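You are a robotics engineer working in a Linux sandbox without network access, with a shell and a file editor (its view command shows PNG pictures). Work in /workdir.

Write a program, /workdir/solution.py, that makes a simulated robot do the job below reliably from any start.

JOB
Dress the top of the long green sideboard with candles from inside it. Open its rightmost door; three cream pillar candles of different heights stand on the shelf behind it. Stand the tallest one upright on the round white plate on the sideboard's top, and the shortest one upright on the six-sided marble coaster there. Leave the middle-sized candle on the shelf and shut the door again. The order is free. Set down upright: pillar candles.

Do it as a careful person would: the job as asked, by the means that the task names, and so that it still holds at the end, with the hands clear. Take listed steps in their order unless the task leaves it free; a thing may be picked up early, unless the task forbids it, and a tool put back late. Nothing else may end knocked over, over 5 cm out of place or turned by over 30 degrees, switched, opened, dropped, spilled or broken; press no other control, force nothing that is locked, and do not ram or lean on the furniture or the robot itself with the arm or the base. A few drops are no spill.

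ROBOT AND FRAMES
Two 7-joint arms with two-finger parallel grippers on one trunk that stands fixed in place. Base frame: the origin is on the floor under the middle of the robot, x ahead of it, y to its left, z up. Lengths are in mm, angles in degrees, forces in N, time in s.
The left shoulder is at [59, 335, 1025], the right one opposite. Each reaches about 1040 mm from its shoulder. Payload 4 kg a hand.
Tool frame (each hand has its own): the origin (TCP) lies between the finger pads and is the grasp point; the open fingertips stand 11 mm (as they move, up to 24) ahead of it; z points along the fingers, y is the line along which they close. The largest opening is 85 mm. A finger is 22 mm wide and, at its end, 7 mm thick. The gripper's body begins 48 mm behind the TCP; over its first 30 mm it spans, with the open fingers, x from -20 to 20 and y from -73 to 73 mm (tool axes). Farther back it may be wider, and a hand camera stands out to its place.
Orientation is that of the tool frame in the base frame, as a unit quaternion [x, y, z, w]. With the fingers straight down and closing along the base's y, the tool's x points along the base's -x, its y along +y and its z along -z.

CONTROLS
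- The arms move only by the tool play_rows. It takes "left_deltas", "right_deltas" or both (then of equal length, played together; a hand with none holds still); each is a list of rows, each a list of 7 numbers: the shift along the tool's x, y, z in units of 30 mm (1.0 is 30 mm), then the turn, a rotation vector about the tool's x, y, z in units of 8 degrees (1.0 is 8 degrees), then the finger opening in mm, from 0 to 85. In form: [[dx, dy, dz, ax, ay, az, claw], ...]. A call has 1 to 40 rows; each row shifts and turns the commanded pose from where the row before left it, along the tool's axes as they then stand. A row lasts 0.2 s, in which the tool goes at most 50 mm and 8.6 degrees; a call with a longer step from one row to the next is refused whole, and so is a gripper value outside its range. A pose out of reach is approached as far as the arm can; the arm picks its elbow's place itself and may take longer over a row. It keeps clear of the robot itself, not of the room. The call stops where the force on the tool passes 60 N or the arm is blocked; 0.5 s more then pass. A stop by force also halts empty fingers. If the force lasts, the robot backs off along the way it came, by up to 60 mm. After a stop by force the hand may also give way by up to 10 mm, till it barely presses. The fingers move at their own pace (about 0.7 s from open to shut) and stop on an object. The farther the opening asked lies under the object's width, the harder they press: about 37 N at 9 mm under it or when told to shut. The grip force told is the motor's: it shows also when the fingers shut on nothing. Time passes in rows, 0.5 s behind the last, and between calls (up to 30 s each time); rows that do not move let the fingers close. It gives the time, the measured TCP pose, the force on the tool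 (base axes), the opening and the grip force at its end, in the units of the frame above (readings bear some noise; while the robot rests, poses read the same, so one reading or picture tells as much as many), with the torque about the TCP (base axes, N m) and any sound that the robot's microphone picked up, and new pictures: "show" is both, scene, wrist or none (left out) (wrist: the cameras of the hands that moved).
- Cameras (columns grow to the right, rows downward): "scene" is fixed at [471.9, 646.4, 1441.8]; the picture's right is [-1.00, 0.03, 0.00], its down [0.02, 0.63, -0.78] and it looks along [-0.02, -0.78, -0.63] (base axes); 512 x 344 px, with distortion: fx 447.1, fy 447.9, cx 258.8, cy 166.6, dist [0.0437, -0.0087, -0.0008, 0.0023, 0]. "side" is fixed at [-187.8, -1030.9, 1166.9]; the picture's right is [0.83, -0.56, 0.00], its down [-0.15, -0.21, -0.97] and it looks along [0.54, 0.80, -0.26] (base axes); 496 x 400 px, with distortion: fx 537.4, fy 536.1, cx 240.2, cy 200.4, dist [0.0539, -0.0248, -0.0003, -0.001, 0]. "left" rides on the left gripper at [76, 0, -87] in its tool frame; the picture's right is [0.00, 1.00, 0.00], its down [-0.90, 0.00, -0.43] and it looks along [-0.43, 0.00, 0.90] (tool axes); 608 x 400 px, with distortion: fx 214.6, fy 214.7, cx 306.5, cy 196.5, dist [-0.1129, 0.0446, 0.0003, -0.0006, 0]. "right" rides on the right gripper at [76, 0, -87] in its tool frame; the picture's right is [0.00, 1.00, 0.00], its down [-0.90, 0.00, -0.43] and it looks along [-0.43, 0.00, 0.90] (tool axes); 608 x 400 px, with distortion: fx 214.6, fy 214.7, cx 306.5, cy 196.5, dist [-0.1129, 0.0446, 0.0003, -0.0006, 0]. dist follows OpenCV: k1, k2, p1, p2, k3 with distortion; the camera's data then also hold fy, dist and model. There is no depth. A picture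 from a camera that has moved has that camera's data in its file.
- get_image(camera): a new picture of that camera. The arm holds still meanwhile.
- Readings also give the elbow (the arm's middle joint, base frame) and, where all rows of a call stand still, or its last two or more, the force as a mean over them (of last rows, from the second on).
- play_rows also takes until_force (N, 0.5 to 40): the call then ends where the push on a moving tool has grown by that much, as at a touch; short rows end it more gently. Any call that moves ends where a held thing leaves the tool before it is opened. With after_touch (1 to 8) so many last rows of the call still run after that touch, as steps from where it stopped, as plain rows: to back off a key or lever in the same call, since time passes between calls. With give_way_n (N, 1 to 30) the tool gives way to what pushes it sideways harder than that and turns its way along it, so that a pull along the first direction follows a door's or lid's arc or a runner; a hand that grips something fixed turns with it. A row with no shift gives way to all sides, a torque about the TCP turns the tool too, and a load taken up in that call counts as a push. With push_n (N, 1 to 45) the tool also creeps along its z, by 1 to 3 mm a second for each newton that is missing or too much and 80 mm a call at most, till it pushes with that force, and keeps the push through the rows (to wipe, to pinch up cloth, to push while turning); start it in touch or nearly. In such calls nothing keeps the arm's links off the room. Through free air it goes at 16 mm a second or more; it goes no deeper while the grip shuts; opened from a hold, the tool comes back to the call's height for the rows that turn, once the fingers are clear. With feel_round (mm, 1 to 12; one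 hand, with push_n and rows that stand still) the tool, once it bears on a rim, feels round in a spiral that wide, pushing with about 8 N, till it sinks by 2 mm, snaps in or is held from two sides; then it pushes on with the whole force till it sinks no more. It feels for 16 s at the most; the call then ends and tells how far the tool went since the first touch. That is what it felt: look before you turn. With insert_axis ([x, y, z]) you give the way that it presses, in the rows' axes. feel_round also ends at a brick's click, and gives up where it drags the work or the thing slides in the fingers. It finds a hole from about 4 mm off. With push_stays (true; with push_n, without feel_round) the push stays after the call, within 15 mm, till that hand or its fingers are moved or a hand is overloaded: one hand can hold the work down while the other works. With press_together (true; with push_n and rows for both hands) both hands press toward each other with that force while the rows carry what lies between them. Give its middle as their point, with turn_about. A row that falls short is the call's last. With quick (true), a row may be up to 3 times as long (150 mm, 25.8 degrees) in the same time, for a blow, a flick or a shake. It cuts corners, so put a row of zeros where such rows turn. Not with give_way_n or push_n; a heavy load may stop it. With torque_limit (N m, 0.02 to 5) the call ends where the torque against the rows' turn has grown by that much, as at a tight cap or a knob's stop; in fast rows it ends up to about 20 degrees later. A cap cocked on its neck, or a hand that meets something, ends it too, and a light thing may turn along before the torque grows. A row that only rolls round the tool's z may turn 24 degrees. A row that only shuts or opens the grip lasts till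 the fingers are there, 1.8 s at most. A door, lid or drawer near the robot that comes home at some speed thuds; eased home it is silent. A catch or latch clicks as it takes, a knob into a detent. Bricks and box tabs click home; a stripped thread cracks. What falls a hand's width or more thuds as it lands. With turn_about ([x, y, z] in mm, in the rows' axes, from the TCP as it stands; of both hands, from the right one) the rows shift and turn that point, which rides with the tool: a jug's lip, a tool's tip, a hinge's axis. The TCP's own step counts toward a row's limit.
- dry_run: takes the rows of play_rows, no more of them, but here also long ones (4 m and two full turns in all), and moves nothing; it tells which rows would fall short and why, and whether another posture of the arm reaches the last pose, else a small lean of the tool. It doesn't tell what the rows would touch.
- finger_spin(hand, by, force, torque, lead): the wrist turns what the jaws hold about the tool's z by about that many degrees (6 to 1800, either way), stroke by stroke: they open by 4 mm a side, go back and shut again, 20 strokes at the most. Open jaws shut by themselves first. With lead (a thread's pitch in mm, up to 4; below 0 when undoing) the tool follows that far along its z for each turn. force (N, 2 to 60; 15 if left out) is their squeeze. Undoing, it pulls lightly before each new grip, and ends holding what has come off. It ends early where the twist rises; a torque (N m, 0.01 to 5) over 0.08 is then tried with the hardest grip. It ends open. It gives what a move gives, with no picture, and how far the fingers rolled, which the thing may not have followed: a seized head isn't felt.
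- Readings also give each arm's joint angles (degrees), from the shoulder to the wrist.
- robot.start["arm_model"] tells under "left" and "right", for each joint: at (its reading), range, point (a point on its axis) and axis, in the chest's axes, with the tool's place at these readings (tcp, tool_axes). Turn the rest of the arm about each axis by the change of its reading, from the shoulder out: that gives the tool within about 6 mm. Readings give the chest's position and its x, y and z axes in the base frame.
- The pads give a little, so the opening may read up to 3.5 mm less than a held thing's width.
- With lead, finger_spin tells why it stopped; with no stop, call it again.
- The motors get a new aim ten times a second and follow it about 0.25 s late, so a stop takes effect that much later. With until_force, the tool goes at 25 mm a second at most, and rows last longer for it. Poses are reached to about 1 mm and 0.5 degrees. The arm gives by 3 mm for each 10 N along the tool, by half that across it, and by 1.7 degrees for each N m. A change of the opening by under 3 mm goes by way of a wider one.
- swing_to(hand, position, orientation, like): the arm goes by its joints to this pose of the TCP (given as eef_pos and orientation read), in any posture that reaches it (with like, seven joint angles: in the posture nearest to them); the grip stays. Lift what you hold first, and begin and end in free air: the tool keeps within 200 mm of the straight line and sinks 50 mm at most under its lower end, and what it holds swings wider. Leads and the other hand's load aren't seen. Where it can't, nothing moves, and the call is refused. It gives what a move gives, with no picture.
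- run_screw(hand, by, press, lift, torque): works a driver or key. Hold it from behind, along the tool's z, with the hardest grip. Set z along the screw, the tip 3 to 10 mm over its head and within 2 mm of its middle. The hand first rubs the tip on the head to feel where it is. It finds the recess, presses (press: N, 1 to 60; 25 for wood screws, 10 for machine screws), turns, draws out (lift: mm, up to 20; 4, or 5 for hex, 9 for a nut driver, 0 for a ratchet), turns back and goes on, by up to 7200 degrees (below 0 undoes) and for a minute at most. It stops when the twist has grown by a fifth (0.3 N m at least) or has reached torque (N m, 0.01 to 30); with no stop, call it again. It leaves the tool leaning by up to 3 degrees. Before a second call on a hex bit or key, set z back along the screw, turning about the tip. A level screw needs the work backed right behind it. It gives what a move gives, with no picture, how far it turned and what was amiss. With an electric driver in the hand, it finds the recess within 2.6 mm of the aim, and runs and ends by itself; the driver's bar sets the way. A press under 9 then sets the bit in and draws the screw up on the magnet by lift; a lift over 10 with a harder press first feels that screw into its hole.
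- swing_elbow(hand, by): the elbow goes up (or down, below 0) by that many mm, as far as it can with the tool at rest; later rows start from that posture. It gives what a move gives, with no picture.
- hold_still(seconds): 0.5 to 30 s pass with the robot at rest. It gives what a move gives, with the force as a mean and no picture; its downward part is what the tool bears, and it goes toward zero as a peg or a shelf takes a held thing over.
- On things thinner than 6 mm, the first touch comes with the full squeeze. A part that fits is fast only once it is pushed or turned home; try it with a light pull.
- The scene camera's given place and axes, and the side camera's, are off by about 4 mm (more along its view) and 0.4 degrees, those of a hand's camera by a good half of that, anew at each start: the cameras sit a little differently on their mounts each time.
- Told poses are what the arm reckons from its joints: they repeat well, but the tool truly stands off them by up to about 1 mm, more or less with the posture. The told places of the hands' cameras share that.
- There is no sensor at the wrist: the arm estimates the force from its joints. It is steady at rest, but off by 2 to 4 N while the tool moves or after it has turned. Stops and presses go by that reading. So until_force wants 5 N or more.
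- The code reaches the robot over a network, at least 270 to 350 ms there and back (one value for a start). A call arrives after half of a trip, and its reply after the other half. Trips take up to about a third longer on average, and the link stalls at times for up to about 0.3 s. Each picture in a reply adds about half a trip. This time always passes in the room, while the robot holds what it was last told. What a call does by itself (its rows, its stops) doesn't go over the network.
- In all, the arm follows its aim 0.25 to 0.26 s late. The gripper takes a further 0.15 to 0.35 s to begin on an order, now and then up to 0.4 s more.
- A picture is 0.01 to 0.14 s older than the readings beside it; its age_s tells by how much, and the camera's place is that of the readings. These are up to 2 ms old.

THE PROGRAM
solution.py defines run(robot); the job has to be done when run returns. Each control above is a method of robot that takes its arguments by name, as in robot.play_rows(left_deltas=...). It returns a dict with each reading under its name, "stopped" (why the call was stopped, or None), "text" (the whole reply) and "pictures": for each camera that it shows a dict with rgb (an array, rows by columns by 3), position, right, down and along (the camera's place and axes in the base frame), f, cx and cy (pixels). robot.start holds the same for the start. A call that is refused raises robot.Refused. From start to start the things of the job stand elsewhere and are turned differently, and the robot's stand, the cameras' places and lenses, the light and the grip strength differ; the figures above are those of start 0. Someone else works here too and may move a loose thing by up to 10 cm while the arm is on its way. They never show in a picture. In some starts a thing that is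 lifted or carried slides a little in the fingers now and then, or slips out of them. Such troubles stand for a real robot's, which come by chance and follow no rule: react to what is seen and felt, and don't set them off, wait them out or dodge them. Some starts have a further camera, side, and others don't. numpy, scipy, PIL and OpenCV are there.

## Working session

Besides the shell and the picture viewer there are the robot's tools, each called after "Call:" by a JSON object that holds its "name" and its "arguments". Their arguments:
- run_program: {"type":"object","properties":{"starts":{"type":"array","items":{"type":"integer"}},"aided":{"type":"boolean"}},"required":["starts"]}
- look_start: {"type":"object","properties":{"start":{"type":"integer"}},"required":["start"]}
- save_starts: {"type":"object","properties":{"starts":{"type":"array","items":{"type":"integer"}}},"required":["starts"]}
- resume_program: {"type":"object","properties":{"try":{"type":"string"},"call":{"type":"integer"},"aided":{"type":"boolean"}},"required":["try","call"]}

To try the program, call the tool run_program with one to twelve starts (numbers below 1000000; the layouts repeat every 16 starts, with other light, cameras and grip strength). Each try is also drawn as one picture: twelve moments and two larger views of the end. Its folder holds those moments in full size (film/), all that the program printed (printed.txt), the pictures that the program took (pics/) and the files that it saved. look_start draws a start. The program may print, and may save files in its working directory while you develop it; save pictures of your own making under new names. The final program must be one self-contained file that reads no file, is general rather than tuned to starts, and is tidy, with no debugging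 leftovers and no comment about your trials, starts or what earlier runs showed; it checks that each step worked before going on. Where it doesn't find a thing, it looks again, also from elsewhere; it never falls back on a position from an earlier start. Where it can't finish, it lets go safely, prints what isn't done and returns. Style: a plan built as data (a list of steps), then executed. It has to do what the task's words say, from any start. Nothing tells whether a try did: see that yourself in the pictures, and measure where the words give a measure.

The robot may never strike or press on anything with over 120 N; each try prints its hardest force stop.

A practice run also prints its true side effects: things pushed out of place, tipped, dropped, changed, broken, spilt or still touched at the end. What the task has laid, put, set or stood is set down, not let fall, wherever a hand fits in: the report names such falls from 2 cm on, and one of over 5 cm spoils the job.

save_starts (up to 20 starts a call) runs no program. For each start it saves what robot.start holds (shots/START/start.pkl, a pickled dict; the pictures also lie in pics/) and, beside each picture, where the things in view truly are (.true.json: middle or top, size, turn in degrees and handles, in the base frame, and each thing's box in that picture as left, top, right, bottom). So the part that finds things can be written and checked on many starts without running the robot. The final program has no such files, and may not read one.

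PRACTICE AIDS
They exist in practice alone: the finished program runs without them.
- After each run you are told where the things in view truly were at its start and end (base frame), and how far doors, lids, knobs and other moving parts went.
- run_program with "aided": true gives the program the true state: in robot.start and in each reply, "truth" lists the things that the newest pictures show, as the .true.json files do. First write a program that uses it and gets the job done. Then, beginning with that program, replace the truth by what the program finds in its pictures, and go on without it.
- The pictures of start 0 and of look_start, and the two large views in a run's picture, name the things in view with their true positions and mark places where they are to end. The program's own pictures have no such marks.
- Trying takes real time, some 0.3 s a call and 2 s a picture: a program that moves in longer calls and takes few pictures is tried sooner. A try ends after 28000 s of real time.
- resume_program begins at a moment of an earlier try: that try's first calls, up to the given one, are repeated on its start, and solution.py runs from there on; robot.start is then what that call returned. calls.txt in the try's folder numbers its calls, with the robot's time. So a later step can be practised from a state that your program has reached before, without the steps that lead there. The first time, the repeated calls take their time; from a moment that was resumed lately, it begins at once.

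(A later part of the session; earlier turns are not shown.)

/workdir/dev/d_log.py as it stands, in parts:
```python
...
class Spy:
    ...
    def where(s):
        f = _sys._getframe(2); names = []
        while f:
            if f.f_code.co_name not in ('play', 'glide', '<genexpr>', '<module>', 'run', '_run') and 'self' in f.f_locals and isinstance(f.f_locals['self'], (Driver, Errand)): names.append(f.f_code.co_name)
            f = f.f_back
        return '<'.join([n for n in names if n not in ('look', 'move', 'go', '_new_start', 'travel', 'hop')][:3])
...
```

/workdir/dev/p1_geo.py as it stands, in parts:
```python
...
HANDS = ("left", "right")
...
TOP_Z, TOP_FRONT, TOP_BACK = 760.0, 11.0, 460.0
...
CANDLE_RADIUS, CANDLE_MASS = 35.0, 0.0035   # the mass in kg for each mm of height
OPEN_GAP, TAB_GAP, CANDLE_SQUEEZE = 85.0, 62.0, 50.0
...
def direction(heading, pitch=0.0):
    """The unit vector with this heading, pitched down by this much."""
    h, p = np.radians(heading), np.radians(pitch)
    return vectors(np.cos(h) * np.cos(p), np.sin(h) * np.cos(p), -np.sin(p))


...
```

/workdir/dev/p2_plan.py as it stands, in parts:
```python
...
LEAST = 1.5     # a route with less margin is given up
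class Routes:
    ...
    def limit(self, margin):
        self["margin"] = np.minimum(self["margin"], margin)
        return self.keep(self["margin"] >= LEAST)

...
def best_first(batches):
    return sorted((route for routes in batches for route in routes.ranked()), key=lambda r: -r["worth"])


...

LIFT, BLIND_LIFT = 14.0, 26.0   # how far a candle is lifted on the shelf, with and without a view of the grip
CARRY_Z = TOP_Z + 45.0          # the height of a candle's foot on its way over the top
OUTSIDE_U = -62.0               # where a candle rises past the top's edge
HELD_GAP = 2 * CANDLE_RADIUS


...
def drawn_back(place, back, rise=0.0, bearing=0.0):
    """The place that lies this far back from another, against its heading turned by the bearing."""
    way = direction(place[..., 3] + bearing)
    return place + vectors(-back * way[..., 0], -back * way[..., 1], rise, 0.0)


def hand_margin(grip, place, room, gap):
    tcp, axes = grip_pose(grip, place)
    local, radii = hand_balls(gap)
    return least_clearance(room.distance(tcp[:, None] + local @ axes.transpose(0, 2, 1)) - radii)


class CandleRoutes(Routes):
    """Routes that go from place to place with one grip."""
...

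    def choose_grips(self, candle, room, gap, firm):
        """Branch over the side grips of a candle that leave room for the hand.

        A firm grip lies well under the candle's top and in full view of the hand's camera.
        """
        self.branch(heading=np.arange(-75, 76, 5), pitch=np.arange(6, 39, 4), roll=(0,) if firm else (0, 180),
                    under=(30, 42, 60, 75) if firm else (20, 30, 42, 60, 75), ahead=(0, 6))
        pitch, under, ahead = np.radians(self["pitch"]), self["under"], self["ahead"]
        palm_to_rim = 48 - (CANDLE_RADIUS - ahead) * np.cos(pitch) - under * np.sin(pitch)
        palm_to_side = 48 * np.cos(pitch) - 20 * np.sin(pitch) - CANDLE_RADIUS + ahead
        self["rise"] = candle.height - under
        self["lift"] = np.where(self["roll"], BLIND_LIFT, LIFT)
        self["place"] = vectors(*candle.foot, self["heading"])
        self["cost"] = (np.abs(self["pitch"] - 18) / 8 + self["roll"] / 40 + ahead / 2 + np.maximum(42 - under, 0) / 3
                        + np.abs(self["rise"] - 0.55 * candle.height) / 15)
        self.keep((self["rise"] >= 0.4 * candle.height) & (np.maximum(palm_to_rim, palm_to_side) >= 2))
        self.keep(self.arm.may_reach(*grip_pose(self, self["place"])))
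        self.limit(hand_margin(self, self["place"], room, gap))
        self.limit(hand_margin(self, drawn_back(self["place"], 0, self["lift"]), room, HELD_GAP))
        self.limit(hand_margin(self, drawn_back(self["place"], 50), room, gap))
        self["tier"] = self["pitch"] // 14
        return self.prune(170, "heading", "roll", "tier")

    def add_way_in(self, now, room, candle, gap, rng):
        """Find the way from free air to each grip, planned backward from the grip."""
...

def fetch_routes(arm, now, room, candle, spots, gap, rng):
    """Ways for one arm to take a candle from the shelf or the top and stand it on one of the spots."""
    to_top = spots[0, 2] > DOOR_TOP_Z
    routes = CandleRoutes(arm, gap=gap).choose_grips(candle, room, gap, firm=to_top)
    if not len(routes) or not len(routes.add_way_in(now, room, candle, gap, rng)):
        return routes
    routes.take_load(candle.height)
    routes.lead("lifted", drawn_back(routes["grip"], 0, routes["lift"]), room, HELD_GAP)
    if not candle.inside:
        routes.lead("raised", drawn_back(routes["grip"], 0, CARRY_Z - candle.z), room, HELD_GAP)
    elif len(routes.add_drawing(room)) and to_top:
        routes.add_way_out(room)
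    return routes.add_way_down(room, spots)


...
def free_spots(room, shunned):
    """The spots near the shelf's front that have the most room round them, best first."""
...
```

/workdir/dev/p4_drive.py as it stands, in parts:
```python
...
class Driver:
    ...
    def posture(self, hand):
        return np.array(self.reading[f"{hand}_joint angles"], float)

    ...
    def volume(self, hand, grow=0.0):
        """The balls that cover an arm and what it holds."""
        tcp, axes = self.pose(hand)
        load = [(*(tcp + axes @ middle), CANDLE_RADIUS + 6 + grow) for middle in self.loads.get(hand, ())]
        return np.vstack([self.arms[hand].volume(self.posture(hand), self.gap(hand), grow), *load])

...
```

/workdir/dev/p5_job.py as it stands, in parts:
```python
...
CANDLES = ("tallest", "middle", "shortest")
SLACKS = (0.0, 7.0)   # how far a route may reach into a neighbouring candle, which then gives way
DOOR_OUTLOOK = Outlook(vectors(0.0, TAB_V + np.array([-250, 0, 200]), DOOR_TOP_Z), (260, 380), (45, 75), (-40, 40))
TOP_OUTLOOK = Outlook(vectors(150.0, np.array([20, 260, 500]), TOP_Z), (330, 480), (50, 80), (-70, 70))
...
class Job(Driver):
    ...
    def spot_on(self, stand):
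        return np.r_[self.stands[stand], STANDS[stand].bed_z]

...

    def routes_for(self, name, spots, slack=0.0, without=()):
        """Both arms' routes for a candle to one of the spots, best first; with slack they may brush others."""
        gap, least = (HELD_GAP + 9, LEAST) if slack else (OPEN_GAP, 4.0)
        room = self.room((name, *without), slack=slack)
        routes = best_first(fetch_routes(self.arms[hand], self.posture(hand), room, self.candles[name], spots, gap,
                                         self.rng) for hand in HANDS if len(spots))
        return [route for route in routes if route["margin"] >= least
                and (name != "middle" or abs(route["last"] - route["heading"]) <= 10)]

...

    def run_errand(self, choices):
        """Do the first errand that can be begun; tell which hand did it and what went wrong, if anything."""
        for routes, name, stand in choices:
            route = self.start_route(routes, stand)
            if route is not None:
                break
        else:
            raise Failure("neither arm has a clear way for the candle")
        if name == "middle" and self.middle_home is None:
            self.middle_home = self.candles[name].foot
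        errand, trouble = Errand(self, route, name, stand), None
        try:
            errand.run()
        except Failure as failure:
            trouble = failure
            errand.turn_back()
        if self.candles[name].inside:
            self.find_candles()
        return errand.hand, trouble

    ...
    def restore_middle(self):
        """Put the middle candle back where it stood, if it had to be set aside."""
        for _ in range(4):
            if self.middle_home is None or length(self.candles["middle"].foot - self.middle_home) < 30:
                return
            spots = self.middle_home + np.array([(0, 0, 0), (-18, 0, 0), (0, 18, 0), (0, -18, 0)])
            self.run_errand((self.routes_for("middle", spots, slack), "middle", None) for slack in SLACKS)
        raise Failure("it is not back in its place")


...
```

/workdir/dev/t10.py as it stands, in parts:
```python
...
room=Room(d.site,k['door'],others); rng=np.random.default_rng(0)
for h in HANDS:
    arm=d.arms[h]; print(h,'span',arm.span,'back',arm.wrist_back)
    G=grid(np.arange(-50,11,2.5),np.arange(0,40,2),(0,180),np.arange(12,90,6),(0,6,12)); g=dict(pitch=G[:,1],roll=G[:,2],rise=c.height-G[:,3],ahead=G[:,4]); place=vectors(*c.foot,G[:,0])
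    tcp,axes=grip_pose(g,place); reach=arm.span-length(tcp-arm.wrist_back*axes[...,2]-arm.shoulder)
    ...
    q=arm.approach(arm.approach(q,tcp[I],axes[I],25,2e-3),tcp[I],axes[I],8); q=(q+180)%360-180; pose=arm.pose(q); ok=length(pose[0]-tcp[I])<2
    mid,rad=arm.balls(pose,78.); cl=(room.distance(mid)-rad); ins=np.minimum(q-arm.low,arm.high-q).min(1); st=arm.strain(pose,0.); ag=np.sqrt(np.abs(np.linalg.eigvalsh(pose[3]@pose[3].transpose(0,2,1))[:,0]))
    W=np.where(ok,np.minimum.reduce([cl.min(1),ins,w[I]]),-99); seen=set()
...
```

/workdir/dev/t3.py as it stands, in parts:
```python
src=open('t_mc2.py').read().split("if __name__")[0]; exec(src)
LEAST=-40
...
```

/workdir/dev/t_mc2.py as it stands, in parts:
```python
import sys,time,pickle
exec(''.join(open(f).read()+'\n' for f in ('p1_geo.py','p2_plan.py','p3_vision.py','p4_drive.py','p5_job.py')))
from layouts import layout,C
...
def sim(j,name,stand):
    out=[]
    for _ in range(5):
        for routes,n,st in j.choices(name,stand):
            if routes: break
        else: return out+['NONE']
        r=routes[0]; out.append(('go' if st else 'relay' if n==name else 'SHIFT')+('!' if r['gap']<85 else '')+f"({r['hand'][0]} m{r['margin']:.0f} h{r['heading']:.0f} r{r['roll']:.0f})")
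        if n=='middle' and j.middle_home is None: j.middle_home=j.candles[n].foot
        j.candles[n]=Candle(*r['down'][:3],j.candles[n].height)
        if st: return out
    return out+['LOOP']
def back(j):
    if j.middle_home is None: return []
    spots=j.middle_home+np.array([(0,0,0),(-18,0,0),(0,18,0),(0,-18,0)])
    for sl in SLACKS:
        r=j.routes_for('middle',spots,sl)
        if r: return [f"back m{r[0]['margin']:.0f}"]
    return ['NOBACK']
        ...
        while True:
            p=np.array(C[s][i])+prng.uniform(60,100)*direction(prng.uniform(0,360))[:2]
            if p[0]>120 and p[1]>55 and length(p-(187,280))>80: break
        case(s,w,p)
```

```bash
cd /workdir/dev; export OMP_NUM_THREADS=1 OPENBLAS_NUM_THREADS=1; cat layouts.py; python3 - <<'EOF'
def sub(f, a, b, n=1):
    s = open(f).read()
    assert s.count(a) == n, (f, a, s.count(a))
    open(f, 'w').write(s.replace(a, b))
f='p2_plan.py'
sub(f, '''LIFT, BLIND_LIFT = 14.0, 26.0   # how far a candle is lifted on the shelf, with and without a view of the grip
CARRY_Z = TOP_Z + 45.0          # the height of a candle's foot on its way over the top
OUTSIDE_U = -62.0               # where a candle rises past the top's edge
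HELD_GAP = 2 * CANDLE_RADIUS
''', '''LIFT = 14.0              # how far a candle is lifted over the shelf
CARRY_Z = TOP_Z + 45.0   # the height of a candle's foot on its way over the top
OUTSIDE_U = -62.0        # where a candle rises past the top's edge
HELD_GAP = 2 * CANDLE_RADIUS


@dataclass(frozen=True)
class Manner:
    """How a candle is fetched."""
    gap: float = OPEN_GAP
    least: float = 4.0            # the least margin of a route
    slack: float = 0.0            # how far the hand may reach into a neighbouring candle, which then gives way
    aheads: tuple = (0, 6)        # how far ahead of the TCP the candle's axis may stand
    lifts: tuple = (LIFT, 26.0)   # with the camera over the hand, and under it, where it cannot see a slide


ROOMY = Manner()
SNUG = Manner(gap=HELD_GAP + 9, least=LEAST, slack=7.0)
BY_FINGERTIPS = replace(SNUG, aheads=(11, 17), lifts=(8.0, 8.0))
''')
sub(f, "def choose_grips(self, candle, room, gap, firm):", "def choose_grips(self, candle, room, manner, firm):")
sub(f, "else (20, 30, 42, 60, 75), ahead=(0, 6))", "else (14, 20, 30, 42, 60, 75), ahead=manner.aheads)")
sub(f, 'np.where(self["roll"], BLIND_LIFT, LIFT)', 'np.where(self["roll"], manner.lifts[1], manner.lifts[0])')
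sub(f, '''        self.limit(hand_margin(self, self["place"], room, gap))''', '''        self.limit(hand_margin(self, self["place"], room, manner.gap))''')
sub(f, '''drawn_back(self["place"], 50), room, gap))''', '''drawn_back(self["place"], 50), room, manner.gap))''')
sub(f, "def fetch_routes(arm, now, room, candle, spots, gap, rng):", "def fetch_routes(arm, now, room, candle, spots, manner, rng):")
sub(f, '''    routes = CandleRoutes(arm, gap=gap).choose_grips(candle, room, gap, firm=to_top)
    if not len(routes) or not len(routes.add_way_in(now, room, candle, gap, rng)):''', '''    routes = CandleRoutes(arm, gap=manner.gap).choose_grips(candle, room, manner, firm=to_top)
    if not len(routes) or not len(routes.add_way_in(now, room, candle, manner.gap, rng)):''')
f='p5_job.py'
sub(f, '''SLACKS = (0.0, 7.0)   # how far a route may reach into a neighbouring candle, which then gives way
''', '')
s=open(f).read()
i,j=s.index('    def routes_for('),s.index('    def run_errand(')
s=s[:i]+'''    def routes_for(self, name, spots, manner, without=()):
        """Both arms' routes for a candle to one of the spots, best first."""
        room = self.room((name, *without), slack=manner.slack)
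        routes = best_first(fetch_routes(self.arms[hand], self.posture(hand), room, self.candles[name], spots, manner,
                                         self.rng) for hand in HANDS if len(spots))
        return [route for route in routes if route["margin"] >= manner.least
                and (name != "middle" or abs(route["last"] - route["heading"]) <= 10)]

    def choices(self, name, stand):
        """Errands that get a candle to its stand or nearer to it, as (routes, candle, stand), best first.

        Going straight there is better than first bringing the candle to a roomier spot on the shelf,
        and either is better than brushing a neighbour. The last resort is to set the middle one aside.
        """
        candle, goal = self.candles[name], self.spot_on(stand)[None]
        for manner in (ROOMY, SNUG, BY_FINGERTIPS):
            if manner != BY_FINGERTIPS:
                yield self.routes_for(name, goal, manner), name, stand
            if candle.inside:
                yield self.routes_for(name, free_spots(self.room([name]), candle.foot), manner), name, None
        for wanted in self.routes_for(name, goal, ROOMY, without=["middle"])[:1] if candle.inside else ():
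            room = replace(self.room(["middle"]), balls=self.arms[wanted["hand"]].volume(wanted["postures"]))
            for manner in (ROOMY, SNUG):
                yield self.routes_for("middle", free_spots(room, self.candles["middle"].foot), manner), "middle", None

'''+s[j:]
open(f,'w').write(s)
sub(f, '''self.routes_for("middle", spots, slack), "middle", None) for slack in SLACKS)''', '''self.routes_for("middle", spots, manner), "middle", None) for manner in (ROOMY, SNUG))''')
s=open('t_mc2.py').read()
s=s.replace("for sl in SLACKS:","for sl in (ROOMY,SNUG):").replace("('!' if r['gap']<85 else '')","('TIPS' if r['ahead']>8 else '!' if r['gap']<85 else '')")
s=s.replace("direction(prng.uniform(0,360))","direction(prng.uniform(-110,110))").replace("p[0]>120 and p[1]>55","p[0]>150 and p[1]>52")
open('t_mc2.py','w').write(s)
EOF
python3 t_mc2.py case 0,t,272,56 15,t,273,55 0,t,290,120 15,t,295,120 0,s,290,420 9,t,280,150 2>&1 | tail; (python3 t_mc2.py 6 0 1 2 3 10 13 15 9 > mcA.txt 2>&1 &) ; (python3 t_mc2.py 6 4 5 6 7 8 11 12 14 > mcB.txt 2>&1 &); sleep 420; wc -l mcA.txt mcB.txt
```

```text
import json,glob,re,pickle,numpy as np
from viz import frame
from base import rz
def layout(s):
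    P,y=frame(s); th={}
    for f in glob.glob(f'/workdir/shots/{s%16}/pics/*.true.json'):
        for t in json.load(open(f))['things']: th[t['name']]=rz(-y)@(np.array(t['centre'])-P)
    return P,y,th['side plate'],th['marble coaster']
C={0:((211,135),(192,424)),1:((210,113),(211,426)),2:((217,113),(186,446)),3:((175,111),(195,427)),10:((186,113),(206,414)),
4:((156,180),(178,372)),5:((184,107),(209,375)),6:((177,133),(165,436)),7:((153,100),(190,382)),8:((175,83),(161,404)),11:((154,182),(188,465)),12:((156,81),(185,371)),
9:((213,190),(213,385)),13:((200,110),(190,420)),14:((200,110),(190,420)),15:((200,110),(190,420))}
0 t [272.  56.] relayTIPS(r m7 h-25 r0) go(r m22 h-15 r0) 7s
15 t [273.  55.] NONE | go(l m22 h15 r0) | NONE 2s
0 t [290. 120.] relayTIPS(r m8 h-5 r0) go(r m22 h-20 r0) 7s
15 t [295. 120.] NONE | go(l m22 h5 r0) | NONE 2s
0 s [290. 420.] relayTIPS(l m8 h0 r0) go(l m22 h-35 r0) 6s
9 t [280. 150.] go(r m17 h0 r0) 2s
  96 mcA.txt
  96 mcB.txt
 192 total
```

```bash
cd /workdir/dev; for f in mcA.txt mcB.txt; do echo $f $(wc -l < $f) none $(grep -c 'NONE' $f) tips $(grep -c TIPS $f) shift $(grep -c SHIFT $f); done; grep -hE 'NONE|TIPS|SHIFT|NOBACK|LOOP' mcA.txt mcB.txt | cut -c1-130
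```

```text
mcA.txt 96 none 13 tips 15 shift 3
mcB.txt 96 none 0 tips 1 shift 2
0 t [298. 169.] relayTIPS(r m6 h0 r0) go(r m22 h-30 r0) 6s
0 s [284. 460.] relayTIPS(l m8 h5 r0) go(l m22 h-35 r0) 5s
0 t [244.  54.] relayTIPS(r m9 h-30 r0) go(r m22 h-25 r0) 6s
0 s [259. 351.] SHIFT(l m22 h-25 r0) go(l m15 h-15 r0) back m22 9s
0 t [311. 136.] relayTIPS(r m4 h-5 r180) go(r m22 h-25 r0) 5s
0 s [283. 422.] relayTIPS(l m11 h0 r0) go(r m19 h-25 r0) 5s
0 t [293. 105.] relayTIPS(r m7 h-5 r0) go(r m22 h-15 r0) 5s
1 t [294.  63.] NONE | go(l m22 h10 r0) | NONE 2s
1 t [281. 172.] NONE | go(l m22 h15 r0) | NONE 2s
1 t [274.  73.] NONE | go(l m22 h15 r0) | NONE 2s
1 t [281.  75.] NONE | go(l m22 h10 r0) | NONE 2s
2 t [280. 135.] relayTIPS(r m2 h-5 r0) go(l m22 h-30 r0) 6s
2 t [304. 101.] NONE | go(l m22 h20 r0) | NONE 2s
2 t [270.  77.] relayTIPS(r m3 h-10 r0) go(l m22 h-35 r0) 5s
2 t [303. 138.] NONE | go(l m22 h15 r0) | NONE 1s
2 t [298. 111.] NONE | go(l m22 h20 r0) | NONE 2s
3 s [242. 356.] relayTIPS(l m2 h-20 r0) go(l m22 h-35 r0) 5s
10 s [294. 415.] relayTIPS(l m2 h-5 r0) go(l m22 h-30 r0) 5s
10 s [256. 350.] SHIFT(l m22 h-25 r0) go(l m14 h-15 r0) back m22 10s
10 s [286. 376.] relayTIPS(l m11 h-10 r0) go(l m22 h15 r0) 2s
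15 t [281. 144.] NONE | go(l m22 h5 r0) | NONE 1s
15 t [280.  81.] NONE | go(l m22 h5 r0) | NONE 1s
15 t [261. 158.] relayTIPS(r m5 h0 r0) go(l m22 h-30 r0) 4s
15 t [279. 164.] NONE | go(l m22 h15 r0) | NONE 1s
15 t [257. 130.] relayTIPS(r m8 h-5 r0) go(l m22 h-35 r0) 4s
15 t [270. 116.] NONE | go(l m22 h5 r0) | NONE 1s
9 s [279. 386.] NONE 1s
9 s [250. 467.] relayTIPS(r m2 h40 r0) go(r m22 h20 r0) 3s
9 s [279. 426.] NONE 0s
9 s [259. 458.] relayTIPS(r m5 h35 r0) go(r m22 h25 r0) 2s
9 s [287. 355.] SHIFT(r m15 h-10 r0) go(r m4 h25 r0) back m22 4s
5 s [266. 313.] SHIFT(r m16 h-5 r0) go(l m17 h0 r0) back m22 10s
5 s [291. 334.] SHIFT(r m22 h-10 r0) go(l m12 h-5 r0) back m22 10s
7 t [250.  75.] relayTIPS(l m9 h-40 r0) go(r m22 h-25 r0) 6s
```

```bash
cd /workdir/dev; export OMP_NUM_THREADS=1 OPENBLAS_NUM_THREADS=1; sed -i 's/(0,6,12))/(11,17))/; s/^for h in HANDS:/for h in sys.argv[3:] or HANDS:/; s/arm.strain(pose,0.)/arm.strain(pose,0.49)/' t10.py; for p in 270,116 281,144 281,75 295,120; do echo $p; python3 t10.py /workdir/runs/018_start95/look10.pkl $p right | tail -4; done; echo left; python3 t10.py /workdir/runs/018_start95/look10.pkl 281,164 | tail -10
```

```text
270,116
  h,p,roll,under,ahead [ -7.5  16.  180.   24.   17. ] reach 13 hand 6.3 ball 32 palm 24 | all 6.3 ball 32 joint 14 strain 32.8 agility 0.041 [ 36 111  49  23  69  27  40] True
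  h,p,roll,under,ahead [ -7.5  14.  180.   18.   11. ] reach 9 hand 6.8 ball 33 palm 20 | all 1.3 ball 40 joint 14 strain 33.2 agility 0.035 [  33  112   39   19  -98  -31 -139] True
  h,p,roll,under,ahead [-7.5 18.   0.  42.  17. ] reach 7 hand 9.1 ball 33 palm 21 | all -1.2 ball 40 joint 14 strain 33.5 agility 0.032 [ 29 111  19  17 -83 -32  45] True
  h,p,roll,under,ahead [-5. 16.  0. 36. 11.] reach 9 hand 9.2 ball 22 palm 17 | all -8.5 ball 41 joint 14 strain 33.5 agility 0.035 [  29  111   21   19  103   32 -142] True
281,144
  h,p,roll,under,ahead [ -2.5  14.  180.   18.   17. ] reach 6 hand 4.9 ball 33 palm 26 | all -0.1 ball 40 joint 14 strain 33.9 agility 0.030 [ 29 111  17  16 108  32  39] True
  h,p,roll,under,ahead [ 0. 16.  0. 30. 17.] reach 9 hand 3.2 ball 22 palm 23 | all -3.5 ball 41 joint 14 strain 33.6 agility 0.030 [ 31 112  37  19 -84 -25  31] True
  h,p,roll,under,ahead [  2.5  12.  180.   12.   11. ] reach 12 hand 5.7 ball 33 palm 22 | all -10.5 ball 40 joint 12 strain 33.2 agility 0.033 [ 34 113  55  22  91  24  17] True
  h,p,roll,under,ahead [ 2.5 16.   0.  36.  11. ] reach 6 hand 4.9 ball 33 palm 17 | all -15.6 ball 41 joint 13 strain 34.0 agility 0.026 [-154 -113 -151   15  -67  -24   28] True
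281,75
  h,p,roll,under,ahead [-10.  14. 180.  18.  17.] reach 13 hand 1.7 ball 33 palm 26 | all -8.0 ball 41 joint 14 strain 32.7 agility 0.042 [  34  112   51   23 -109  -28 -142] True
  h,p,roll,under,ahead [-10.  16.   0.  30.  17.] reach 11 hand 1.1 ball 33 palm 23 | all -10.3 ball 41 joint 13 strain 32.8 agility 0.038 [  33  113   52   21   64   27 -137] True
  h,p,roll,under,ahead [-10.  14.   0.  24.  11.] reach 6 hand -0.2 ball 22 palm 19 | all -15.0 ball 41 joint 12 strain 33.1 agility 0.030 [  30  114   49   16   68   30 -136] True
  h,p,roll,under,ahead [-10.  12. 180.  12.  11.] reach 9 hand 2.9 ball 33 palm 22 | all -15.1 ball 41 joint 14 strain 33.4 agility 0.036 [ 28 111  28  19  95  35  38] True
295,120
  h,p,roll,under,ahead [ -2.5  12.  180.   12.   17. ] reach 4 hand 0.8 ball 33 palm 28 | all -14.1 ball 40 joint 12 strain 33.7 agility 0.023 [ 29 114  43  14  86  28  36] True
  h,p,roll,under,ahead [-2.5 16.   0.  30.  17. ] reach 1 hand -4.5 ball 33 palm 23 | all -16.9 ball 41 joint 8 strain 33.9 agility 0.015 [  27  115   43    9   76   25 -132] True
  h,p,roll,under,ahead [  0.  12. 180.  12.  11.] reach 5 hand -2.3 ball 33 palm 22 | all -21.3 ball 41 joint 10 strain 33.6 agility 0.023 [  30  115   63   15 -107  -23 -148] True
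  h,p,roll,under,ahead [ 0. 14.  0. 24. 11.] reach 2 hand -2.2 ball 33 palm 19 | all -24.9 ball 41 joint 9 strain 33.8 agility 0.016 [  28  116   61   11 -113  -23   39] True
left
left span 735.2483936794439 back 309.5009854588512
  h,p,roll,under,ahead [-17.5  12.  180.   12.   17. ] reach -1 hand 0.5 ball 33 palm 28 | all 0.5 ball 33 joint 8 strain 34.0 agility 0.013 [ 32 118  89  12  81  15   1] True
  h,p,roll,under,ahead [-20.  14.   0.  24.  17.] reach -3 hand -1.7 ball 33 palm 25 | all -1.7 ball 33 joint 3 strain 34.1 agility 0.010 [  24  122 -160    7  129  -13   30] True
  h,p,roll,under,ahead [-20.  12. 180.  12.  11.] reach -5 hand -4.6 ball 33 palm 22 | all -4.7 ball 33 joint -2 strain 34.4 agility 0.000 [  23  119   -2    0   -9  -17 -169] True
  h,p,roll,under,ahead [-17.5  14.    0.   18.   11. ] reach -6 hand -7.6 ball 33 palm 20 | all -7.8 ball 33 joint -2 strain 34.5 agility 0.001 [ 26 118 173   0 154 -17  28] True
right span 735.2455713419126 back 309.50006462034867
  h,p,roll,under,ahead [  0.  14. 180.  12.  17.] reach 7 hand 1.1 ball 33 palm 28 | all 1.1 ball 33 joint 13 strain 33.6 agility 0.028 [  34  112   50   18 -101  -25 -143] True
  h,p,roll,under,ahead [ 2.5 16.   0.  30.  17. ] reach 6 hand 3.2 ball 22 palm 23 | all -3.2 ball 40 joint 14 strain 34.0 agility 0.026 [  30  112   27   16  105   26 -146] True
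  h,p,roll,under,ahead [  2.5  14.  180.   18.   11. ] reach 4 hand 0.7 ball 33 palm 20 | all -5.4 ball 41 joint 12 strain 34.2 agility 0.025 [ 28 112  18  14 114  28  35] True
  h,p,roll,under,ahead [ 5. 16.  0. 30. 11.] reach 6 hand -0.4 ball 33 palm 17 | all -10.8 ball 41 joint 13 strain 34.1 agility 0.023 [  29  112   32   16  108   23 -151] True
```

```bash
cd /workdir/dev; export OMP_NUM_THREADS=1 OPENBLAS_NUM_THREADS=1; CASES=$(grep -h NONE mcA.txt | sed -E 's/^([0-9]+) ([ts]) \[ *([0-9]+)\. +([0-9]+)\.\].*/\1,\2,\3,\4/' | tr '\n' ' '); echo $CASES 15,t,273,55 > cases.txt
mk(){ rm -rf /tmp/v$1; mkdir -p /tmp/v$1/dev; cp p?_*.py t_mc2.py layouts.py viz.py base.py /tmp/v$1/dev/; ln -s /workdir/shots /tmp/v$1/shots; }
mk 1; mk 2; mk 3; mk 4
sed -i 's/lifts=(8.0, 8.0)/lifts=(4.0, 4.0)/' /tmp/v[134]/dev/p2_plan.py
sed -i 's/heading=np.arange(-75, 76, 5), pitch=np.arange(6, 39, 4)/heading=np.arange(-75, 76, 2.5), pitch=np.arange(6, 39, 2)/' /tmp/v[234]/dev/p2_plan.py
sed -i 's/aheads=(11, 17)/aheads=(11, 17, 21)/' /tmp/v4/dev/p2_plan.py
for v in 1 2 3 4; do (cd /tmp/v$v/dev; python3 t_mc2.py case $(cat /workdir/dev/cases.txt) > out.txt 2>&1) & done; wait; for v in 1 2 3 4; do echo v$v; grep -v NONE /tmp/v$v/dev/out.txt | cut -c1-90; done
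```

```text
v1
15 t [270. 116.] relayTIPS(r m2 h-5 r180) go(l m22 h-40 r0) 10s
v2
15 t [270. 116.] relayTIPS(r m3 h-8 r180) go(l m22 h-28 r0) 9s
9 s [279. 386.] SHIFT(r m21 h-8 r0) go!(r m7 h22 r0) back m20 16s
v3
15 t [270. 116.] relayTIPS(r m2 h-8 r180) go(l m22 h-28 r0) 9s
9 s [279. 386.] SHIFT(r m21 h-8 r0) go!(r m7 h22 r0) back m20 16s
v4
1 t [281. 172.] relayTIPS(l m4 h-22 r180) go(l m22 h-35 r0) 10s
2 t [303. 138.] relayTIPS(r m2 h0 r180) go(l m22 h-42 r0) 12s
2 t [298. 111.] relayTIPS(r m2 h-5 r180) go(r m22 h-25 r0) 11s
15 t [281. 144.] relayTIPS(r m2 h-2 r180) go(l m22 h-42 r0) 9s
15 t [279. 164.] relayTIPS(r m2 h2 r180) go(l m22 h-42 r0) 9s
15 t [270. 116.] relayTIPS(r m2 h-8 r0) go(l m22 h-28 r0) 8s
9 s [279. 386.] SHIFT(r m21 h-8 r0) go!(r m7 h22 r0) back m20 8s
```

```bash
cd /workdir/dev && ls -la && cat build.sh && wc -l p*.py && cat p1_geo.py
```

```text
total 272
drwxr-xr-x 3 agent agent  4096 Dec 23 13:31 .
drwxr-xr-x 7 agent agent  4096 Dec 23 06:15 ..
drwxr-xr-x 2 agent agent  4096 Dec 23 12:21 bak
-rw-r--r-- 1 agent agent  2591 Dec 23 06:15 base.py
-rwxr-xr-x 1 agent agent   320 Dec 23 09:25 build.sh
-rw-r--r-- 1 agent agent   168 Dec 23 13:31 cases.txt
-rw-r--r-- 1 agent agent  1175 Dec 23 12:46 d_force.py
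-rw-r--r-- 1 agent agent  4333 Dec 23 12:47 d_log.py
-rw-r--r-- 1 agent agent  1268 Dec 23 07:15 d_truth.py
-rw-r--r-- 1 agent agent  1469 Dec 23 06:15 e1.py
-rw-r--r-- 1 agent agent  1647 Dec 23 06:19 e2.py
-rw-r--r-- 1 agent agent  1732 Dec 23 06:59 e3.py
-rw-r--r-- 1 agent agent  1598 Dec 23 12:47 ev.py
-rw-r--r-- 1 agent agent  1869 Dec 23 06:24 kin0.py
-rw-r--r-- 1 agent agent   728 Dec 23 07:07 layouts.py
-rw-r--r-- 1 agent agent   872 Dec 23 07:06 lk.py
-rw-r--r-- 1 agent agent  4249 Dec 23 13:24 mcA.txt
-rw-r--r-- 1 agent agent  3688 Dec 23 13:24 mcB.txt
-rw-r--r-- 1 agent agent   406 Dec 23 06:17 mont.py
-rw-r--r-- 1 agent agent 16850 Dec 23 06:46 old_p4_job.py
-rw-r--r-- 1 agent agent 14508 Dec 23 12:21 p1_geo.py
-rw-r--r-- 1 agent agent 21447 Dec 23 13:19 p2_plan.py
-rw-r--r-- 1 agent agent 12514 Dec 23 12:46 p3_vision.py
-rw-r--r-- 1 agent agent  5402 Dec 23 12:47 p4_drive.py
-rw-r--r-- 1 agent agent 28663 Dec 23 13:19 p5_job.py
-rw-r--r-- 1 agent agent   599 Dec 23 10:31 t1.py
-rw-r--r-- 1 agent agent  1972 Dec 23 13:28 t10.py
-rw-r--r-- 1 agent agent   498 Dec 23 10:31 t2.py
-rw-r--r-- 1 agent agent  1025 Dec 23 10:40 t3.py
-rw-r--r-- 1 agent agent   945 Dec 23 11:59 t4.py
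-rw-r--r-- 1 agent agent  1780 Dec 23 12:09 t5.py
-rw-r--r-- 1 agent agent  1062 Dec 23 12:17 t6.py
-rw-r--r-- 1 agent agent  2510 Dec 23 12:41 t7.py
-rw-r--r-- 1 agent agent  1065 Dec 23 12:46 t8.py
-rw-r--r-- 1 agent agent   997 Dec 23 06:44 t9.py
-rw-r--r-- 1 agent agent  1022 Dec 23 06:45 t9b.py
-rw-r--r-- 1 agent agent  1700 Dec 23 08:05 t_mc.py
-rw-r--r-- 1 agent agent  2519 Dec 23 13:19 t_mc2.py
-rw-r--r-- 1 agent agent  1311 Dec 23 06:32 t_plan.py
-rw-r--r-- 1 agent agent   588 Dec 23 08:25 t_site.py
-rw-r--r-- 1 agent agent  5518 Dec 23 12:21 t_vis.py
-rw-r--r-- 1 agent agent  1833 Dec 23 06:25 viz.py
-rw-r--r-- 1 agent agent  1291 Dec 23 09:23 vt.py
#!/bin/bash
cd /workdir/dev
python3 - "$@" <<'PY'
import sys
parts=[open(f).read().strip('\n') for f in ['p1_geo.py','p2_plan.py','p3_vision.py','p4_drive.py','p5_job.py']+sys.argv[1:]]
open('../solution.py','w').write('\n\n\n'.join(parts)+'\n')
compile(open('../solution.py').read(),'s','exec')
PY
wc -l ../solution.py
  321 p1_geo.py
  423 p2_plan.py
  230 p3_vision.py
  119 p4_drive.py
  593 p5_job.py
 1686 total
"""Dress the green sideboard with two of the pillar candles that stand inside it.

Lengths are in mm and angles in degrees. All planning is done in the sideboard's own frame, which
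is found from pictures: its origin lies on the floor under the hinge of the rightmost door, u points
into the sideboard, v to the left along its front and z up.
"""
from dataclasses import dataclass, replace

import cv2
import numpy as np
from scipy import ndimage
from scipy.spatial.transform import Rotation

HANDS = ("left", "right")
UP = np.array([0.0, 0.0, 1.0])

# The furniture's measures.
TOP_Z, TOP_FRONT, TOP_BACK = 760.0, 11.0, 460.0
SHELF_Z, SHELF_FRONT = 475.0, 85.0
DOOR_FACE, DOOR_WIDTH, DOOR_FOOT_Z, DOOR_TOP_Z = -5.0, 495.0, 232.0, 738.0
TAB_V, TAB_WIDTH, TAB_SPACING, TAB_LIP, TAB_LIP_Z = 467.0, 36.0, 77.0, -25.0, 729.0
CANDLE_RADIUS, CANDLE_MASS = 35.0, 0.0035   # the mass in kg for each mm of height
OPEN_GAP, TAB_GAP, CANDLE_SQUEEZE = 85.0, 62.0, 50.0

# Room kept free, as boxes (low corner, high corner) and upright cylinders (u, v, radius, foot, top).
CARCASS = [
    ((TOP_FRONT, -5, 717), (TOP_BACK, 2100, TOP_Z)),                    # top
    ((12, -5, 0), (TOP_BACK, 9, TOP_Z)),                                # right wall
    ((0, 0, 622), (90, 36, 678)),                                       # upper hinge
    ((SHELF_FRONT, 0, 0), (TOP_BACK, 2100, SHELF_Z)),                   # shelf
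    ((DOOR_FACE, 503, 0), (16, 2100, DOOR_TOP_Z)),                      # other doors
    ((TAB_LIP, 526, 726), (TOP_FRONT, 562, 742)),                       # next door's tab
    ((TOP_BACK - 15, -100, 0), (900, 2100, 2400)),                      # back and wall
    ((-320, -1600, 0), (700, -340, 1120)),                              # side table and its load
]
ORNAMENTS = [
    ((208, 216, TOP_Z), (336, 342, 1270)),                              # lamp
    ((190, 535, TOP_Z), (265, 600, 975)),                               # bowl's end with its tag
    ((110, 575, TOP_Z), (370, 700, 975)),
    ((50, 660, TOP_Z), (TOP_BACK, 1150, 975)),                          # bowl
    ((50, 1100, TOP_Z), (TOP_BACK, 2100, 1600)),                        # what stands beyond it
]
LAMPSHADE = (272, 279, 215, 1255, 1560)
DOOR = [((DOOR_FACE, 0, DOOR_FOOT_Z), (15, DOOR_WIDTH, DOOR_TOP_Z)),
        ((TAB_LIP, 449, 726), (10, 485, 742))]

# The robot's own trunk, in the base frame.
TRUNK_BOXES = [((-92, -465, 695), (172, 465, 740)), ((-110, -110, 1520), (110, 110, 1800))]
TRUNK_POSTS = [(0, 0, 80, 0, 700), (-39, 0, 35, 740, 1800),
               (60, 330, 52, 740, 1040), (60, -330, 52, 740, 1040)]

# The hand as balls in the tool frame: x, y, z, radius, and how much of a jaw's travel each shares.
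FINGER_BALLS = np.array([(x, side * y, z, r, side * share) for side in (-1, 1) for x in (-8, 8)
                         for y, z, r, share in ((46.5, 9, 4, 1), (46.5, -6, 4, 1), (52, -24, 7, 1),
                                                (67, -40, 8, 0.9))])
HAND_BALLS = np.array([(0, 56, -63, 17, 0.4), (0, -56, -63, 17, -0.4), (0, 54, -88, 17, 0),
                       (0, -54, -88, 17, 0), (0, 22, -68, 22, 0), (0, -22, -68, 22, 0),
                       (83, 10, -98, 22, 0), (83, -10, -98, 22, 0), (-40, 0, -102, 26, 0),
                       (60, 28, -153, 25, 0), (60, -28, -153, 25, 0), (60, 0, -153, 25, 0),
                       (0, 0, -112, 41, 0), (0, 0, -148, 41, 0), (0, 0, -184, 40, 0),
                       (0, 0, -220, 41, 0), (0, 0, -262, 48, 0), (0, 0, -309, 60, 0)])
UPPER_ARM = [(0.4, 56), (0.55, 56), (0.7, 56), (0.85, 62), (1.0, 72)]   # share of the link, radius
FOREARM = [(0.2, 60), (0.4, 52), (0.6, 50), (0.8, 54)]
CAMERA_AT = np.array([76.0, 0.0, -87.0])
LINK_LOADS = np.array([5.05, 3.09, 1.13])   # kg that act at the ends of upper arm, forearm and hand
SHOULDER_TORQUE = 34.2                      # N m; with more than this to bear, the shoulder cannot lift


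class Failure(Exception):
    """A step could not be done."""


# ---------------------------------------------------------------- geometry

def vectors(*parts):
    """Stack numbers or arrays, broadcast against each other, along a new last axis."""
    return np.stack(np.broadcast_arrays(*parts), -1).astype(float)


def grid(*spans):
    return np.stack(np.meshgrid(*spans, indexing="ij"), -1).reshape(-1, len(spans)).astype(float)


def span(middle, reach, step):
    return middle + step * np.arange(-round(reach / step), round(reach / step) + 1)


def length(v):
    return np.sqrt(np.einsum("...i,...i->...", v, v))


def direction(heading, pitch=0.0):
    """The unit vector with this heading, pitched down by this much."""
    h, p = np.radians(heading), np.radians(pitch)
    return vectors(np.cos(h) * np.cos(p), np.sin(h) * np.cos(p), -np.sin(p))


def about_z(angle):
    return np.stack([direction(angle), direction(angle + 90.0), direction(angle, -90.0)], -1)


def tool_axes(heading, pitch, roll=0.0):
    """Tool axes whose fingers point that way; with no roll the camera rides on top."""
    heading, pitch, roll = np.broadcast_arrays(heading, pitch, roll)
    level = np.stack([direction(heading, pitch - 90.0), direction(heading - 90.0),
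                      direction(heading, pitch)], -1)
    return level @ about_z(roll)


def turned(axes, v):
    return (axes @ np.asarray(v, float)[..., None])[..., 0]


def turn_between(a, b):
    """The rotation vector (radians, outer frame) that takes axes a to axes b."""
    return Rotation.from_matrix(b @ np.swapaxes(a, -1, -2)).as_rotvec()


@dataclass(frozen=True)
class Site:
    """Where the sideboard stands in the base frame."""
    x: float = 0.0
    y: float = 0.0
    yaw: float = 0.0

    @property
    def axes(self):
        return about_z(self.yaw)

    def to_base(self, points):
        return points @ self.axes.T + (self.x, self.y, 0.0)

    def from_base(self, points):
        return (np.asarray(points, float) - (self.x, self.y, 0.0)) @ self.axes


@dataclass(frozen=True)
class Candle:
    """An upright candle: the middle of its foot, and its height."""
    u: float
    v: float
    z: float
    height: float

    @property
    def foot(self):
        return np.array([self.u, self.v, self.z])

    @property
    def inside(self):
        return 0 < self.z < DOOR_TOP_Z

    @property
    def fallen(self):
        return self.z == 0

    def ring(self, rise, grow=0.0):
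        return self.foot + rise * UP + (CANDLE_RADIUS + grow) * direction(np.arange(0, 360, 20))

    def post(self, slack=0.0):
        return self.u, self.v, CANDLE_RADIUS - slack, self.z, self.z + self.height


@dataclass(frozen=True)
class Stand:
    """A flat thing to stand a candle on, and how far from its middle a candle may end."""
    radius: float
    corners: int
    rim_z: float
    thickness: float
    bed_z: float
    leeway: float


STANDS = {"plate": Stand(radius=100.0, corners=0, rim_z=TOP_Z + 21, thickness=3.0, bed_z=TOP_Z + 6, leeway=28.0),
          "coaster": Stand(radius=50.0, corners=6, rim_z=TOP_Z + 8, thickness=4.0, bed_z=TOP_Z + 8, leeway=16.0)}


def box_distance(points, boxes):
    """Distance from each point to the nearest box; below 0 inside one."""
    parts, nearest = np.moveaxis(points, -1, 0).astype(np.float32), np.float32(1e4)
    for low, high in boxes:
        out = [np.maximum(a - part, part - b) for part, a, b in zip(parts, low, high)]
        outside = np.sqrt(sum(np.maximum(o, 0) ** 2 for o in out))
        nearest = np.minimum(nearest, outside + np.minimum(np.maximum.reduce(out), 0))
    return nearest


def post_distance(points, posts):
    """Distance from each point to the nearest upright cylinder; below 0 inside one."""
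    (x, y, z), nearest = np.moveaxis(points, -1, 0), np.full(points.shape[:-1], 1e4)
    for u, v, radius, foot, top in posts:
        side, end = np.sqrt((x - u) ** 2 + (y - v) ** 2) - radius, np.maximum(foot - z, z - top)
        outside = np.sqrt(np.maximum(side, 0) ** 2 + np.maximum(end, 0) ** 2)
        nearest = np.minimum(nearest, outside + np.minimum(np.maximum(side, end), 0))
    return nearest


def ball_distance(points, balls):
    """Distance from each point to the nearest ball (rows of x, y, z, radius)."""
    flat, balls = points.reshape(-1, 3).astype(np.float32), balls.astype(np.float32)
    nearest = []
    for part in np.array_split(flat, len(flat) * len(balls) // 200_000 + 1):
        squares = (part ** 2).sum(1)[:, None] - 2 * part @ balls[:, :3].T + (balls[:, :3] ** 2).sum(1)
        nearest.append((np.sqrt(np.maximum(squares, 0)) - balls[:, 3]).min(1))
    return np.concatenate(nearest).reshape(points.shape[:-1])


@dataclass(frozen=True)
class Room:
    """All that an arm has to keep clear of. A door angle of None leaves the door out."""
    site: Site
    door: object = 0.0
    posts: tuple = ()
    balls: object = None

    def trunk_distance(self, points):
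        points = self.site.to_base(points)
        return np.minimum(box_distance(points, TRUNK_BOXES), post_distance(points, TRUNK_POSTS))

    def distance(self, points):
        nearest = np.minimum(box_distance(points, CARCASS + ORNAMENTS), self.trunk_distance(points))
        nearest = np.minimum(nearest, post_distance(points, (LAMPSHADE, *self.posts)))
        if self.door is not None:
            nearest = np.minimum(nearest, box_distance(points @ about_z(self.door), DOOR))
        if self.balls is not None:
            nearest = np.minimum(nearest, ball_distance(points, self.balls))
        return nearest


class Arm:
    """One arm's kinematics in the sideboard's frame, for many postures at once."""

    def __init__(self, start, hand, site):
        model = start["arm_model"][hand]
        axes = site.axes.T @ np.array(start["chest axes"]).T
        chest = site.from_base(start["chest position"])
        self.hand = hand
        self.home = np.array(model["at"], float)
        self.low, self.high = np.array(model["range"], float).T
        self.points = np.array(model["point"]) @ axes.T + chest
        spins = np.array(model["axis"]) @ axes.T
        self.spins = spins / length(spins)[:, None]
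        self.skews = np.cross(np.eye(3), self.spins[:, None])
        self.tcp = axes @ model["tcp"] + chest
        self.tool = Rotation.from_matrix(axes @ np.array(model["tool_axes"]).T).as_matrix()
        self.shoulder = self.points[1]
        self.wrist_back = length(self.tcp - self.points[5])
        self.span = length(self.points[3] - self.shoulder) + length(self.points[5] - self.points[3])

    def pose(self, q):
        """TCP, tool axes, joint places and Jacobian (metres, radians) of each posture."""
        angles = np.radians(q - self.home)[..., None, None]
        own = np.eye(3) + np.sin(angles) * self.skews + (1 - np.cos(angles)) * (self.skews @ self.skews)
        axes, places, spins = np.eye(3), [np.broadcast_to(self.points[0], (len(q), 3))], []
        for i, link in enumerate(np.diff(np.vstack([self.points, self.tcp]), axis=0)):
            axes = axes @ own[:, i]
            spins.append(axes @ self.spins[i])
            places.append(places[-1] + axes @ link)
        tcp, joints, spins = places[-1], np.stack(places[:-1], 1), np.stack(spins, 1)
        jacobian = np.concatenate([np.cross(spins, tcp[:, None] - joints) / 1000, spins], 2)
        return tcp, axes @ self.tool, joints, jacobian.transpose(0, 2, 1)

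    def approach(self, q, tcp, axes, rounds, damping=1e-5):
        """Move each posture to its pose by the least joint travel, as the arm itself does."""
        for _ in range(rounds):
            at, now, _, jacobian = self.pose(q)
            miss = np.hstack([(tcp - at) / 1000, turn_between(now, axes)])[..., None]
            back = jacobian.transpose(0, 2, 1)
            step = np.degrees(back @ np.linalg.solve(jacobian @ back + damping * np.eye(6), miss))[..., 0]
            q = q + step * np.minimum(1, 45 / (np.abs(step).max(1, keepdims=True) + 1e-9))
        return q

    def may_reach(self, tcp, axes):
        return length(tcp - self.wrist_back * axes[..., 2] - self.shoulder) < self.span

    def balls(self, pose, gap):
        """Middles (posture, ball, 3) and radii of the balls that cover fingers, hand and arm."""
        tcp, axes, joints, _ = pose
        local, radii = hand_balls(gap)
        links = [(joints[:, a] + share * (joints[:, b] - joints[:, a]), radius)
                 for a, b, parts in ((1, 3, UPPER_ARM), (3, 5, FOREARM)) for share, radius in parts]
        middles = np.concatenate([tcp[:, None] + local @ axes.transpose(0, 2, 1),
                                  np.stack([middle for middle, _ in links], 1)], 1)
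        return middles, np.r_[radii, [radius for _, radius in links]]

    def volume(self, postures, gap=OPEN_GAP, grow=0.0):
        """The room that these postures take up, as rows of x, y, z, radius."""
        middles, radii = self.balls(self.pose(np.atleast_2d(postures)), gap)
        radii = np.broadcast_to(radii + grow, middles.shape[:2])
        balls = np.concatenate([middles, radii[..., None]], 2).reshape(-1, 4)
        return balls[np.unique(np.round(balls / 25), axis=0, return_index=True)[1]]

    def strain(self, pose, mass):
        """The torque (N m) with which the shoulder bears the arm and a mass (kg) in its hand."""
        tcp, _, joints, jacobian = pose
        links = np.diff(np.concatenate([joints[:, 1::2], tcp[:, None]], 1), axis=1) / 1000
        lever = ((LINK_LOADS + np.reshape(mass, (-1, 1)))[..., None] * links).sum(1)
        return 9.81 * np.abs((np.cross(lever, UP) * jacobian[:, 3:, 1]).sum(1))

    def margin(self, q, room, gap=OPEN_GAP, pose=None, mass=0.0):
        """How safe each posture is, in mm or their like: the least of its clearances and reserves."""
        pose = pose or self.pose(q)
        middles, radii = self.balls(pose, gap)
        clear = least_clearance(room.distance(middles) - radii)
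        inside = np.minimum(q - self.low, self.high - q).min(1)
        return np.minimum.reduce([clear, 2.0 * (inside - 2.0), 15 * (SHOULDER_TORQUE - self.strain(pose, mass))])


def least_clearance(gaps):
    """The least gap of each row of balls; the fingers' place is known best, so theirs count more."""
    count = len(FINGER_BALLS)
    return np.minimum(2.5 * gaps[:, :count].min(1), gaps[:, count:].min(1))


def hand_balls(gap):
    balls = np.vstack([FINGER_BALLS, HAND_BALLS])
    local = balls[:, :3].copy()
    local[:, 1] -= balls[:, 4] * (OPEN_GAP - gap) / 2
    local[:, 2] += np.abs(balls[:, 4]) * (OPEN_GAP - gap) * 0.18
    return local, balls[:, 3]
```

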